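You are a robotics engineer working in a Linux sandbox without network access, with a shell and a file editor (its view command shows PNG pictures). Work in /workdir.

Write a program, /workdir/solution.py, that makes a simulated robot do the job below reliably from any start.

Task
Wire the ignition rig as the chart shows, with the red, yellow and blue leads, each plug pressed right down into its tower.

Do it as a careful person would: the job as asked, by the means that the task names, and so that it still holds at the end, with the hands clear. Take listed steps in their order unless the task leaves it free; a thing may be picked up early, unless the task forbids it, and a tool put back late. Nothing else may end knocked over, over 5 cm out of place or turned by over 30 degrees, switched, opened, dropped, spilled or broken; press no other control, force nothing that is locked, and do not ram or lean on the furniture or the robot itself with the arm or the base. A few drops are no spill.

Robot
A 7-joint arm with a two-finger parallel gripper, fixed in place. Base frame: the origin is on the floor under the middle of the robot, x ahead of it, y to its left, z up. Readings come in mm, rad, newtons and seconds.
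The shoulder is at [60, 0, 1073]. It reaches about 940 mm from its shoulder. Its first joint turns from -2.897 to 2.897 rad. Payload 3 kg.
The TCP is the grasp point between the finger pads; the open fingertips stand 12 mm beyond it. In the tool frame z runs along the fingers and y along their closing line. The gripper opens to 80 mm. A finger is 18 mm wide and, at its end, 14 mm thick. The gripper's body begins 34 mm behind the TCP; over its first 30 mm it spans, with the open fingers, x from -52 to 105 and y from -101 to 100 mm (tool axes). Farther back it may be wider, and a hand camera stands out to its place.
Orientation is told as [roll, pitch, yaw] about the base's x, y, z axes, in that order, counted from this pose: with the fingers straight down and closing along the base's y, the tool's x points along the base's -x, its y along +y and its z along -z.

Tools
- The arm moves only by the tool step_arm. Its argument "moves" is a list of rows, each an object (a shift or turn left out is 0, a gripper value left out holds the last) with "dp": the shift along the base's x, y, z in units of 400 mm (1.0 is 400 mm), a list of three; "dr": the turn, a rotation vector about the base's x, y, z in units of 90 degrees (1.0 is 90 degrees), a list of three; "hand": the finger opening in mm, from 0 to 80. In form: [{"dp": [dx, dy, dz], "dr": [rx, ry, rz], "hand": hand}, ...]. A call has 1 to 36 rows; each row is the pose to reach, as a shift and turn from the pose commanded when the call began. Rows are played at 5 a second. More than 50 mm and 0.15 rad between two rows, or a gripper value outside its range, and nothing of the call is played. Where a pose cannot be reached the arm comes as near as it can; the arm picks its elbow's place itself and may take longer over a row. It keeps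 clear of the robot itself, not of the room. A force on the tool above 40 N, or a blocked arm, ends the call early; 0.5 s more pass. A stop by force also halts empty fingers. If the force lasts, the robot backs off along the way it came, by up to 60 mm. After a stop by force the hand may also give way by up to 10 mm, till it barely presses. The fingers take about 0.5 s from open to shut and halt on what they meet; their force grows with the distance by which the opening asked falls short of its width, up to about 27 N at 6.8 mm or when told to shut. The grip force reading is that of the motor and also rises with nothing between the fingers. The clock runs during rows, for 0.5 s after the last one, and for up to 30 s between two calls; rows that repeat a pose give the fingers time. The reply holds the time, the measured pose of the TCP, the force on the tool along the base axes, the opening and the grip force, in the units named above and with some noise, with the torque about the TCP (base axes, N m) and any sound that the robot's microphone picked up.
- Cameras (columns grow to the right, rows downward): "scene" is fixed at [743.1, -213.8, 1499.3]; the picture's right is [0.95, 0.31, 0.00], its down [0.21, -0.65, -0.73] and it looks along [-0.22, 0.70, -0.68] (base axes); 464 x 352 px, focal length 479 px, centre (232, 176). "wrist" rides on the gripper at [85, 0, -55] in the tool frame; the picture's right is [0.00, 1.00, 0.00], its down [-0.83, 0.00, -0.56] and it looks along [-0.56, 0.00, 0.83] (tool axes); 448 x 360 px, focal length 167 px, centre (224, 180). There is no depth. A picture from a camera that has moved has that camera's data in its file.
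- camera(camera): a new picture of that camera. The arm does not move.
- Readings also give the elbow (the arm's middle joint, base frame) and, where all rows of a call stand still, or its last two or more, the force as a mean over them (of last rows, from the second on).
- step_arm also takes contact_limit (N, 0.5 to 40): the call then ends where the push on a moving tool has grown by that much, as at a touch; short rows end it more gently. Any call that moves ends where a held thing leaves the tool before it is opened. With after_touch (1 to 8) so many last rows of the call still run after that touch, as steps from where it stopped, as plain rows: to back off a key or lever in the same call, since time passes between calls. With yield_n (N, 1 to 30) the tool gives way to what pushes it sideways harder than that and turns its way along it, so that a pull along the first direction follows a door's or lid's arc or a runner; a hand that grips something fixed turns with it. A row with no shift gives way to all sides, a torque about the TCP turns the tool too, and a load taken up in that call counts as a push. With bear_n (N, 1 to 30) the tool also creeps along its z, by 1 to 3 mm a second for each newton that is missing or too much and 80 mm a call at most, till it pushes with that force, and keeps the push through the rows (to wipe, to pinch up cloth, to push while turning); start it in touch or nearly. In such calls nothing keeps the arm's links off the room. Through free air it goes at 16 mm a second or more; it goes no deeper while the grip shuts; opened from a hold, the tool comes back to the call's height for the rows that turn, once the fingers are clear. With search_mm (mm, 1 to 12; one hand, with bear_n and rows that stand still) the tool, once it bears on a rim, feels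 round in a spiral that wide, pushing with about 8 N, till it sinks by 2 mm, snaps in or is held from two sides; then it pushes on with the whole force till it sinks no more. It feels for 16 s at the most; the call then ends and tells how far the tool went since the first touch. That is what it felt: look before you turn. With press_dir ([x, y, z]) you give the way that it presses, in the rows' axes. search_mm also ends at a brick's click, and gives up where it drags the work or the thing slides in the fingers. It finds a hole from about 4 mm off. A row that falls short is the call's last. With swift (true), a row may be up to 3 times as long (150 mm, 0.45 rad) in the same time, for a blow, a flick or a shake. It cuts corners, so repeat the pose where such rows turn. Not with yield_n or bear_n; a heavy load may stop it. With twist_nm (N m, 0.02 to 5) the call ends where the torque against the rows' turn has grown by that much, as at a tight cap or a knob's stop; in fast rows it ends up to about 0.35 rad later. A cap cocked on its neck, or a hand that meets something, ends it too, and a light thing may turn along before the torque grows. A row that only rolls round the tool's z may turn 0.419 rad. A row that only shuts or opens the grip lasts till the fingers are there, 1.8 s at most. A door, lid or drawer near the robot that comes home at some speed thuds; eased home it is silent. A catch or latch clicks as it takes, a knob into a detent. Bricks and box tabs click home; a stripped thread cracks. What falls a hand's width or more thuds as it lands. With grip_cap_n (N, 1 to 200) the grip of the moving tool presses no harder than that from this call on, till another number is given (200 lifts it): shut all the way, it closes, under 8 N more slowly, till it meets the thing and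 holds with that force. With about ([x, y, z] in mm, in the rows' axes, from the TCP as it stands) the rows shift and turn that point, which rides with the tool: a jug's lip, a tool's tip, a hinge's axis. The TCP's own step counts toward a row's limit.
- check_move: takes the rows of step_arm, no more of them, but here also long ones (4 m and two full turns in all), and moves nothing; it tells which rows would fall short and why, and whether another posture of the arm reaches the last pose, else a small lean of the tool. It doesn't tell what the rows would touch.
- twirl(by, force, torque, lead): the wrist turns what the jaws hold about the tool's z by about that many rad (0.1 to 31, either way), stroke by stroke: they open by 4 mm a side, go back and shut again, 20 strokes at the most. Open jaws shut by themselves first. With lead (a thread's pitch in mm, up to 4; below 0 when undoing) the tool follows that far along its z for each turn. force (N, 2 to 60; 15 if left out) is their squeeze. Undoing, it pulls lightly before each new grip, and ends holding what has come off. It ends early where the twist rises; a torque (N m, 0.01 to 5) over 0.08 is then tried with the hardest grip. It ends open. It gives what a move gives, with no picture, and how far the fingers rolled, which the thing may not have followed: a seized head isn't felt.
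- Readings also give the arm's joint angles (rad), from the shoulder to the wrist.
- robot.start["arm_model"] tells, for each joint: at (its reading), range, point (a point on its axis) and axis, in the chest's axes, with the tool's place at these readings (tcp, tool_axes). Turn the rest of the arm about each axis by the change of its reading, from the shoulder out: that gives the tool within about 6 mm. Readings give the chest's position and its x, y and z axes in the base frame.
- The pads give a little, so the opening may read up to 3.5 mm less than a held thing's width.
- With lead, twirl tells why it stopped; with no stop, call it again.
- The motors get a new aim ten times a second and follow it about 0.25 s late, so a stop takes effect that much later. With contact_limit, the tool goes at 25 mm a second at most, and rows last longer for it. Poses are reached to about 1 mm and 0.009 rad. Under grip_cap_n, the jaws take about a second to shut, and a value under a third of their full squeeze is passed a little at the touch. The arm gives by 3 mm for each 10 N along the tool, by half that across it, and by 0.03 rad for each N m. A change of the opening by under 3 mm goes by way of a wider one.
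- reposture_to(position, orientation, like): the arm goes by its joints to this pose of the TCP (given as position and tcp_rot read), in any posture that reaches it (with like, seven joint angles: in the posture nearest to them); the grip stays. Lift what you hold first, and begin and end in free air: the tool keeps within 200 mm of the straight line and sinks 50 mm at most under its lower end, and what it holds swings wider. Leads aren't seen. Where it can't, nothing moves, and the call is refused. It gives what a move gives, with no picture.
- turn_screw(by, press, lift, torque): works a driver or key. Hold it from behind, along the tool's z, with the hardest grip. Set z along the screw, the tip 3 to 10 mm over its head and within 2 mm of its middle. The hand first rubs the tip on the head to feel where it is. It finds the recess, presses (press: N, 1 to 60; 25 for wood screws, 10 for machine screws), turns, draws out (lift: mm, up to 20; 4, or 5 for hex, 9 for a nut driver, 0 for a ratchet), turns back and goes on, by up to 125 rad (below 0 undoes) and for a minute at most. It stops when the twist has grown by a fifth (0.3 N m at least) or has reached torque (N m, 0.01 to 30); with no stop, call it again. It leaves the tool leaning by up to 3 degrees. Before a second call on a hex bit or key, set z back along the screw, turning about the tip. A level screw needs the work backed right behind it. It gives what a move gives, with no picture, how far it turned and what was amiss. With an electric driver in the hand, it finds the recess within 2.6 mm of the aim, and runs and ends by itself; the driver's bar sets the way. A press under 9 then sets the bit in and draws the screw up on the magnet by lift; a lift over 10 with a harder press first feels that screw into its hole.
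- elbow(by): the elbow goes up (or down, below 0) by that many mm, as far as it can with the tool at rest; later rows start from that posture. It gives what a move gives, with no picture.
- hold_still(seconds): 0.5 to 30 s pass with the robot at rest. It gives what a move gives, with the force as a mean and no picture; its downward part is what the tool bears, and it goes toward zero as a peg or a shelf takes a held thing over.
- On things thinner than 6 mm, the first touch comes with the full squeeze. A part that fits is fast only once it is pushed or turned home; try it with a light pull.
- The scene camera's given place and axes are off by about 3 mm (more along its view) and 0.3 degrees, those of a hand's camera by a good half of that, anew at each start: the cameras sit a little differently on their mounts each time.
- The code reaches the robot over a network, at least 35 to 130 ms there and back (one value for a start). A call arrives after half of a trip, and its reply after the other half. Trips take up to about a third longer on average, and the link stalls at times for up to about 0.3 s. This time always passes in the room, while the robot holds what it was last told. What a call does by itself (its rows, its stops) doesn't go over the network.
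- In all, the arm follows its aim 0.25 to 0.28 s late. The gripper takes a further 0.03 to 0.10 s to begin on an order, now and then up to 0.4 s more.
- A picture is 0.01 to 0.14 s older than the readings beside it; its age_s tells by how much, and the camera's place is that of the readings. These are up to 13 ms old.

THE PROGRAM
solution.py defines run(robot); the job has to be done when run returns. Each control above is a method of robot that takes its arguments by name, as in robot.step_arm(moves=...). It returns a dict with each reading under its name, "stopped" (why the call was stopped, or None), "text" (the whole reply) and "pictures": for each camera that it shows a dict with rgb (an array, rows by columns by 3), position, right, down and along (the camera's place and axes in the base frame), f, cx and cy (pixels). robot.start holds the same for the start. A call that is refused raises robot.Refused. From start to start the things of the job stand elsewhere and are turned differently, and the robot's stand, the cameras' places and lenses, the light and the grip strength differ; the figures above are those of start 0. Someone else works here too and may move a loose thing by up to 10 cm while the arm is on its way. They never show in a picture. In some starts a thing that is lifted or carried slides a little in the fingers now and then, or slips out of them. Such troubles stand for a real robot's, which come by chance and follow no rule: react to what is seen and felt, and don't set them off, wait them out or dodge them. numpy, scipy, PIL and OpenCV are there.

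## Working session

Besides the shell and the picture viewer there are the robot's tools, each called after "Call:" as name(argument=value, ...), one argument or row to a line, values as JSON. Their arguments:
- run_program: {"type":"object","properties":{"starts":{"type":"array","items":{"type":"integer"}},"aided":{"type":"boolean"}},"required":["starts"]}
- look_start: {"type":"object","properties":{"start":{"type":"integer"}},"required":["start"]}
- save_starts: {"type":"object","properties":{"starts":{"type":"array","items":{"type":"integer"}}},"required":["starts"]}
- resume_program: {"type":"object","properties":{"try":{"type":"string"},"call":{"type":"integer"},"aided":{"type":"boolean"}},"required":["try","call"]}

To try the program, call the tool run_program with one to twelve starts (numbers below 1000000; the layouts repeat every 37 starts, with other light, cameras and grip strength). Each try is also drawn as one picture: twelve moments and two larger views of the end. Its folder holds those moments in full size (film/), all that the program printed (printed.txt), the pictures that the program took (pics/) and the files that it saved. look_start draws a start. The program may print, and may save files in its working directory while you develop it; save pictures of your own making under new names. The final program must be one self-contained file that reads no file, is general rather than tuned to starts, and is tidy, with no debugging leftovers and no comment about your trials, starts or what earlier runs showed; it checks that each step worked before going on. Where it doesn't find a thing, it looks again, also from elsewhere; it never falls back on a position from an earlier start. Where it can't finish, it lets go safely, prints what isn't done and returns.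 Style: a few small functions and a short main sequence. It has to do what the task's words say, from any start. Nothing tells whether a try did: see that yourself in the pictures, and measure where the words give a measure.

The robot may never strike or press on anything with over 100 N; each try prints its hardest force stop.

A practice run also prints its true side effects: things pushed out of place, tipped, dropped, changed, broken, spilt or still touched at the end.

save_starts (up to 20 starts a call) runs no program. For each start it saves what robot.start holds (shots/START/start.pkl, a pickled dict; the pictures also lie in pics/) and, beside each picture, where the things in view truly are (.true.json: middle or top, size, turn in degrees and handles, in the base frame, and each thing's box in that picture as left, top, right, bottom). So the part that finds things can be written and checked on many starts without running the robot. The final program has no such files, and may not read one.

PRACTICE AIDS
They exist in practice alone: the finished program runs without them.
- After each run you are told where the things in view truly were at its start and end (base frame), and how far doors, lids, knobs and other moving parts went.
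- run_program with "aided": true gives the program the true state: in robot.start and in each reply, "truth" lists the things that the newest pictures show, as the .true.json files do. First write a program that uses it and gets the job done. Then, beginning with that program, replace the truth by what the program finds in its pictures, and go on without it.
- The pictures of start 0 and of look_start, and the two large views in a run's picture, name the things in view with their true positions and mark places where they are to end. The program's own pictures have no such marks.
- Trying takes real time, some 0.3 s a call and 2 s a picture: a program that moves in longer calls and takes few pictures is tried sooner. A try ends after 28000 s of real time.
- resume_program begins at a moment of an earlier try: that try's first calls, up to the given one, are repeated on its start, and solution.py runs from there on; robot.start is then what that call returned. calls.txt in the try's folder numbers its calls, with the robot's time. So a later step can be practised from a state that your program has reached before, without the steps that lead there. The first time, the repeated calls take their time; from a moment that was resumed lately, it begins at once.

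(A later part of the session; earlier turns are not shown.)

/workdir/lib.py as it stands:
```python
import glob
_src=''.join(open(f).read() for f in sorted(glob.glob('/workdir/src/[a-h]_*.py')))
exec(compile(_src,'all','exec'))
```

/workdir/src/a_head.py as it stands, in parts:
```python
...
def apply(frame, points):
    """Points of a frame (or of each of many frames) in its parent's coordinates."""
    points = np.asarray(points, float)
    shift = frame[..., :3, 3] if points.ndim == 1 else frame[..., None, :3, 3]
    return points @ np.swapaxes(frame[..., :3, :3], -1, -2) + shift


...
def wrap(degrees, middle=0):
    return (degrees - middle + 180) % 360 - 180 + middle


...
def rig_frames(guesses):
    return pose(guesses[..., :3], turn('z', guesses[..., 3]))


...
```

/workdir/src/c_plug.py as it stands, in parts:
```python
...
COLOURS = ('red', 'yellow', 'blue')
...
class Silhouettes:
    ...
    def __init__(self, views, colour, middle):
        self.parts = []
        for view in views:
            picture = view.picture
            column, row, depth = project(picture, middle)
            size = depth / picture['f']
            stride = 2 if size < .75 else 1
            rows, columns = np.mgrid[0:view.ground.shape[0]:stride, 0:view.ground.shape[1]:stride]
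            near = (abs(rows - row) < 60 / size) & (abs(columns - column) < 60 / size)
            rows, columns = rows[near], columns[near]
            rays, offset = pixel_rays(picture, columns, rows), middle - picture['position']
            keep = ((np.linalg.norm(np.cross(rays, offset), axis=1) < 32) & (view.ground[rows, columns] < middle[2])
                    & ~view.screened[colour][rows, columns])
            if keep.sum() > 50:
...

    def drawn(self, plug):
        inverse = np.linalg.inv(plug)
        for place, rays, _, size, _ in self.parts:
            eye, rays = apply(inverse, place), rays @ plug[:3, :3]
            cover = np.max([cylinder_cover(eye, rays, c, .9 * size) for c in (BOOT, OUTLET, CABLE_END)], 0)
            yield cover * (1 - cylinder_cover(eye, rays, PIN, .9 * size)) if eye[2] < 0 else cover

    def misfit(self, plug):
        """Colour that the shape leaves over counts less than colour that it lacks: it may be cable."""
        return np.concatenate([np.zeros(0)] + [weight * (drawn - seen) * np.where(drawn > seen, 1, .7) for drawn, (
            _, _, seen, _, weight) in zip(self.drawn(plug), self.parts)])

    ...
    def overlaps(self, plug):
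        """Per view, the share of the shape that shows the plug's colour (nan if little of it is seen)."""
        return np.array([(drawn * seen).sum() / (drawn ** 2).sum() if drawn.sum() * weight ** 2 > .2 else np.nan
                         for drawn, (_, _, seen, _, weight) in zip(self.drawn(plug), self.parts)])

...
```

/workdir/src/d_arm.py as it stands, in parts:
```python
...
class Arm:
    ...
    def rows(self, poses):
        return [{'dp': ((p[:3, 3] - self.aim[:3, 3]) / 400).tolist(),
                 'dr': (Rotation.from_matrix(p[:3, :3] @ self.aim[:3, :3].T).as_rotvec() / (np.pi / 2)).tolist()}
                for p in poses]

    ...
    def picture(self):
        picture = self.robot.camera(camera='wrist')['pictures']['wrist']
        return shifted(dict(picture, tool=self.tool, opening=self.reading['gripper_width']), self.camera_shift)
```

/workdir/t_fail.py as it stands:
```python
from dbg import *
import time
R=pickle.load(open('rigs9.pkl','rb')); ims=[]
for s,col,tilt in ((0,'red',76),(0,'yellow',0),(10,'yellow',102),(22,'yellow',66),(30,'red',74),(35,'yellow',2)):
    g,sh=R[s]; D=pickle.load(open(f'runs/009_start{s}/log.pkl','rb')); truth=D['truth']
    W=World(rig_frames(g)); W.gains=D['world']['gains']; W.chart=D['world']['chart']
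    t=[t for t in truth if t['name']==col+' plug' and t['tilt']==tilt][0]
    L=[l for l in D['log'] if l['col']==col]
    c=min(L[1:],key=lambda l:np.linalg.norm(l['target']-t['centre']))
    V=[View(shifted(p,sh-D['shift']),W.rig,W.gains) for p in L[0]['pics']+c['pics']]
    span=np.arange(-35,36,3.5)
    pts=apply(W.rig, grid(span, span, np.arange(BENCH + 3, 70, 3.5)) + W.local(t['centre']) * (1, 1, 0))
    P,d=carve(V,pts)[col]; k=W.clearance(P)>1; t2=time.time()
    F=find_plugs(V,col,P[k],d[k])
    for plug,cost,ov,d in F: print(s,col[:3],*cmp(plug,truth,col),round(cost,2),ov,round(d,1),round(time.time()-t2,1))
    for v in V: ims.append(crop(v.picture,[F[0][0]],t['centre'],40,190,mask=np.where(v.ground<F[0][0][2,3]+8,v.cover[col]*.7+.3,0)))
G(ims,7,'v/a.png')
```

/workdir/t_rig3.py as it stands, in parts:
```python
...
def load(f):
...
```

```bash
cd /workdir; python3 - <<'E'
s=open('src/c_plug.py').read()
s=s.replace('''                rows, columns = rows[keep], columns[keep]
                thick = ndimage.maximum_filter(view.inside[colour], int(12 / size) | 1)[rows, columns] * size
                self.parts.append((picture['position'], rays[keep], view.cover[colour][rows, columns], size,
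                                   min(size * stride, 1.5) / 20, np.interp(thick, (4.5, 7), (THIN, .7))))''','''                seen, weight = view.cover[colour][rows, columns][keep], min(size * stride, 1.5) / 20
                self.parts.append((picture['position'], rays[keep], seen, size, weight))''')
s=s.replace("for place, rays, _, size, *_ in self.parts","for place, rays, _, size, _ in self.parts")
s=s.replace('''np.where(drawn > seen, 1, spare) for drawn, (
            _, _, seen, _, weight, spare) in''','''np.where(drawn > seen, 1, .7) for drawn, (
            _, _, seen, _, weight) in''')
s=s.replace("(_, _, seen, _, weight, _) in zip","(_, _, seen, _, weight) in zip")
s=s.replace("import os;THIN=float(os.environ.get('THIN',.3))\n","")
open('src/c_plug.py','w').write(s)
E
grep -n "THIN\|spare" src/c_plug.py; python3 t_fail.py; python3 - <<'E'
import json,glob,numpy as np
from lib import *
np.set_printoptions(precision=0,suppress=True,linewidth=200)
for s in range(37):
    T={}
    for f in glob.glob(f'shots/{s}/pics/*.true.json'):
        j=json.load(open(f)); j=j if isinstance(j,list) else j.get('things',j)
        for t in j: T[(t['name'],tuple(t.get('centre',[0])))]=t
    T=list(T.values()); r=[t for t in T if t['name']=='ignition rig'][0]; rig=rig_frames(np.r_[r['centre'][:2],854.5,r['yaw']]); inv=np.linalg.inv(rig)
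    print(s,r['centre'][:2],r['yaw'],end=' | ')
    for c in COLOURS:
        for t in T:
            if t['name']==c+' plug': p=apply(inv,t['centre']); print(f"{c[0]}({p[0]:.0f},{p[1]:.0f},{p[2]:.0f};{wrap(t['yaw']-r['yaw']):.0f},t{t['tilt']})",end=' ')
    print()
E
```

```text
0 red [-0.5 -0.1  2.4] 1 3 76 0.99 [0.99 0.95 0.97 0.9  0.88 0.95 0.96] 6.8 2.5
0 yel [-0.6 -0.2  0.5] -1 1 0 0.61 [0.94 0.97 1.05 0.95 0.96 0.99 0.97] 7.0 3.1
10 yel [1.1 0.8 2. ] -3 3 102 1.68 [1.01 1.03 1.01 1.03 0.94 0.99 0.96] 7.2 2.5
22 yel [-1.  -3.4  2.4] 2 4 66 2.41 [1.06 1.03 1.01 1.   0.96 0.97 0.92] 6.5 2.5
30 red [ 0.3 -0.2 -0.3] -1 -4 74 0.52 [0.97 1.01 1.04 1.   1.   0.99 0.97] 7.0 2.2
35 yel [ 0.7 -1.6  0.7] 2 0 2 0.64 [0.95 0.96 0.96 0.91 0.95 0.98 0.93] 6.3 2.5Traceback (most recent call last):
  File "<stdin>", line 9, in <module>
IndexError: list index out of range
```

```bash
cd /workdir; ls shots/3 shots/3/*/; python3 - <<'E'
import json,glob,numpy as np
from lib import *
np.set_printoptions(precision=0,suppress=True,linewidth=200)
for s in range(37):
    T={}
    for f in glob.glob(f'shots/{s}/**/*.true.json',recursive=True):
        j=json.load(open(f))
        if isinstance(j,dict): j=[v for v in j.values() if isinstance(v,list) and v and isinstance(v[0],dict)][0]
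        for t in j: T[(t['name'],tuple(t.get('centre',[0])))]=t
    T=list(T.values()); r=[t for t in T if t['name']=='ignition rig']
    if not r: print(s,'none',len(T)); continue
    r=r[0]; rig=rig_frames(np.r_[r['centre'][:2],854.5,r['yaw']]); inv=np.linalg.inv(rig)
    print(s,[int(x) for x in r['centre'][:2]],int(r['yaw']),end='|')
    for c in COLOURS:
        for t in T:
            if t['name']==c+' plug': p=apply(inv,t['centre']); print(f"{c[0]}{p[0]:.0f},{p[1]:.0f},{p[2]:.0f};{wrap(t['yaw']-r['yaw']):.0f},t{t['tilt']}",end=' ')
    print()
E
```

```text
shots/3:
pics
start.pkl

shots/3/pics/:
000_scene.json
000_scene.png
000_scene.true.json
000_wrist.json
000_wrist.png
000_wrist.true.json
0 none 9
1 none 9
2 none 9
3 [585, 397] -45|r-306,70,-76;121,t10 r-185,-59,-76;-103,t5 y-157,-112,-76;-80,t4 y103,-120,-78;135,t19 b201,95,-88;-29,t61 b355,-16,-94;-56,t74 
4 none 9
5 [539, 310] -44|r-341,-18,-76;-154,t7 r-256,24,-76;6,t4 y-154,-114,-76;167,t14 y74,-94,-72;-92,t2 b134,119,-92;162,t22 b237,81,-78;8,t20 
6 [405, -524] -135|r-365,-25,-92;52,t16 r-215,6,-72;-91,t1 y-177,-141,-94;-153,t89 y28,-66,-86;-161,t85 b215,45,-76;-35,t2 b267,38,-76;-111,t2 
7 [647, 201] -90|r-374,-51,-96;-17,t45 r-291,37,-92;111,t74 y-149,-101,-88;-169,t59 y127,-106,-86;-55,t53 b133,88,-94;152,t35 b328,88,-94;17,t37 
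8 [526, 475] -44|r-262,70,-76;-162,t3 r-130,89,-90;-104,t13 y-74,-94,-72;-90,t2 y111,-131,-78;153,t25 b241,49,-76;-104,t0 b376,-22,-92;-30,t26 
9 [597, 490] -40|r-241,89,-90;17,t11 r-188,48,-76;5,t6 y-76,-93,-72;-90,t0 y144,-156,-78;87,t21 b243,17,-76;-169,t6 b383,6,-90;150,t21 
10 [604, 449] -45|r-335,100,-94;-5,t33 r-234,104,-94;113,t30 y-145,-141,-88;178,t102 y104,-151,-78;16,t121 b187,102,-90;-44,t6 b244,98,-94;-114,t34 
11 [398, 437] -41|r-395,5,-91;-54,t13 r-199,56,-76;22,t8 y-139,-148,-76;-56,t3 y75,-94,-72;-90,t0 b279,20,-80;64,t31 
12 none 10
13 [478, 498] -45|r-331,-54,-76;-122,t4 r-186,-12,-76;127,t3 y-74,-94,-72;-88,t3 y155,-103,-76;-2,t0 b170,15,-86;-87,t63 b268,64,-92;-125,t71 
14 none 9
15 [465, 438] -42|r-294,62,-78;15,t11 r-243,30,-76;-171,t6 y-123,-156,-78;145,t14 y121,-104,-78;140,t22 b246,39,-76;-7,t4 b345,-34,-82;162,t41 
16 [536, 378] -41|r-329,-18,-80;126,t31 r-200,32,-76;-136,t5 y-150,-144,-78;-92,t9 y107,-116,-78;-92,t12 b187,35,-76;-135,t2 b256,38,-76;15,t10 
17 [450, 461] -47|r-235,96,-90;-31,t11 r-191,62,-76;-112,t8 y-75,-93,-72;-90,t0 y172,-109,-76;-159,t0 b204,57,-80;94,t31 b280,76,-76;152,t9 
18 [505, 408] -45|r-274,71,-76;-107,t3 r-182,-78,-76;-107,t3 y-94,-97,-84;1,t49 y124,-156,-92;-21,t74 b193,26,-80;5,t30 b337,-40,-82;155,t38 
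19 [501, 425] -42|r-351,38,-76;26,t5 r-215,3,-72;-89,t0 y-136,-130,-86;51,t51 y110,-72,-90;22,t67 b142,90,-78;132,t23 b327,59,-76;-64,t5 
20 [438, 439] -46|r-257,58,-78;59,t12 r-215,66,-76;-65,t2 y-75,-94,-72;-89,t2 y127,-103,-76;-35,t7 b195,48,-76;-119,t0 b398,26,-92;-1,t26 
21 none 9
22 none 9
23 none 9
24 [524, 323] -49|r-255,47,-76;-126,t5 r-171,82,-76;-3,t6 y-75,-94,-72;-89,t2 y143,-110,-78;87,t17 b239,60,-76;-76,t1 b325,73,-76;38,t12 
25 [485, 509] -47|r-348,-54,-76;-112,t7 r-195,82,-78;54,t17 y-100,-128,-76;19,t4 y129,-86,-76;142,t6 b212,92,-90;-108,t9 b349,-39,-76;-95,t4 
26 none 9
27 [439, 469] -45|r-350,-22,-76;-62,t3 r-255,51,-76;158,t8 y-104,-168,-76;9,t3 y75,-93,-72;-89,t0 b185,-43,-76;89,t8 b327,11,-78;-166,t21 
28 none 10
29 [426, 520] -47|r-285,114,-90;-9,t4 r-264,42,-76;13,t3 y-119,-78,-88;147,t61 y118,-107,-82;150,t38 b217,68,-76;-75,t4 b357,-7,-76;-161,t3 
30 [537, 383] -41|r-344,76,-92;-12,t74 r-193,65,-86;-30,t60 y-117,-136,-76;87,t7 y74,-94,-72;-90,t0 b185,76,-76;-155,t4 b329,34,-76;-127,t1 
31 none 9
32 none 9
33 [554, 492] -45|r-254,53,-76;-14,t1 r-216,5,-72;-90,t0 y-127,-166,-86;74,t50 y121,-83,-84;68,t45 b168,100,-90;-124,t11 b284,108,-94;117,t23 
34 [601, -56] -91|r-239,101,-90;8,t9 r-215,6,-72;-90,t0 y-108,-105,-76;-95,t4 y112,-163,-76;-74,t0 b172,-20,-84;79,t44 b247,135,-100;2,t59 
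35 none 8
36 none 9
```

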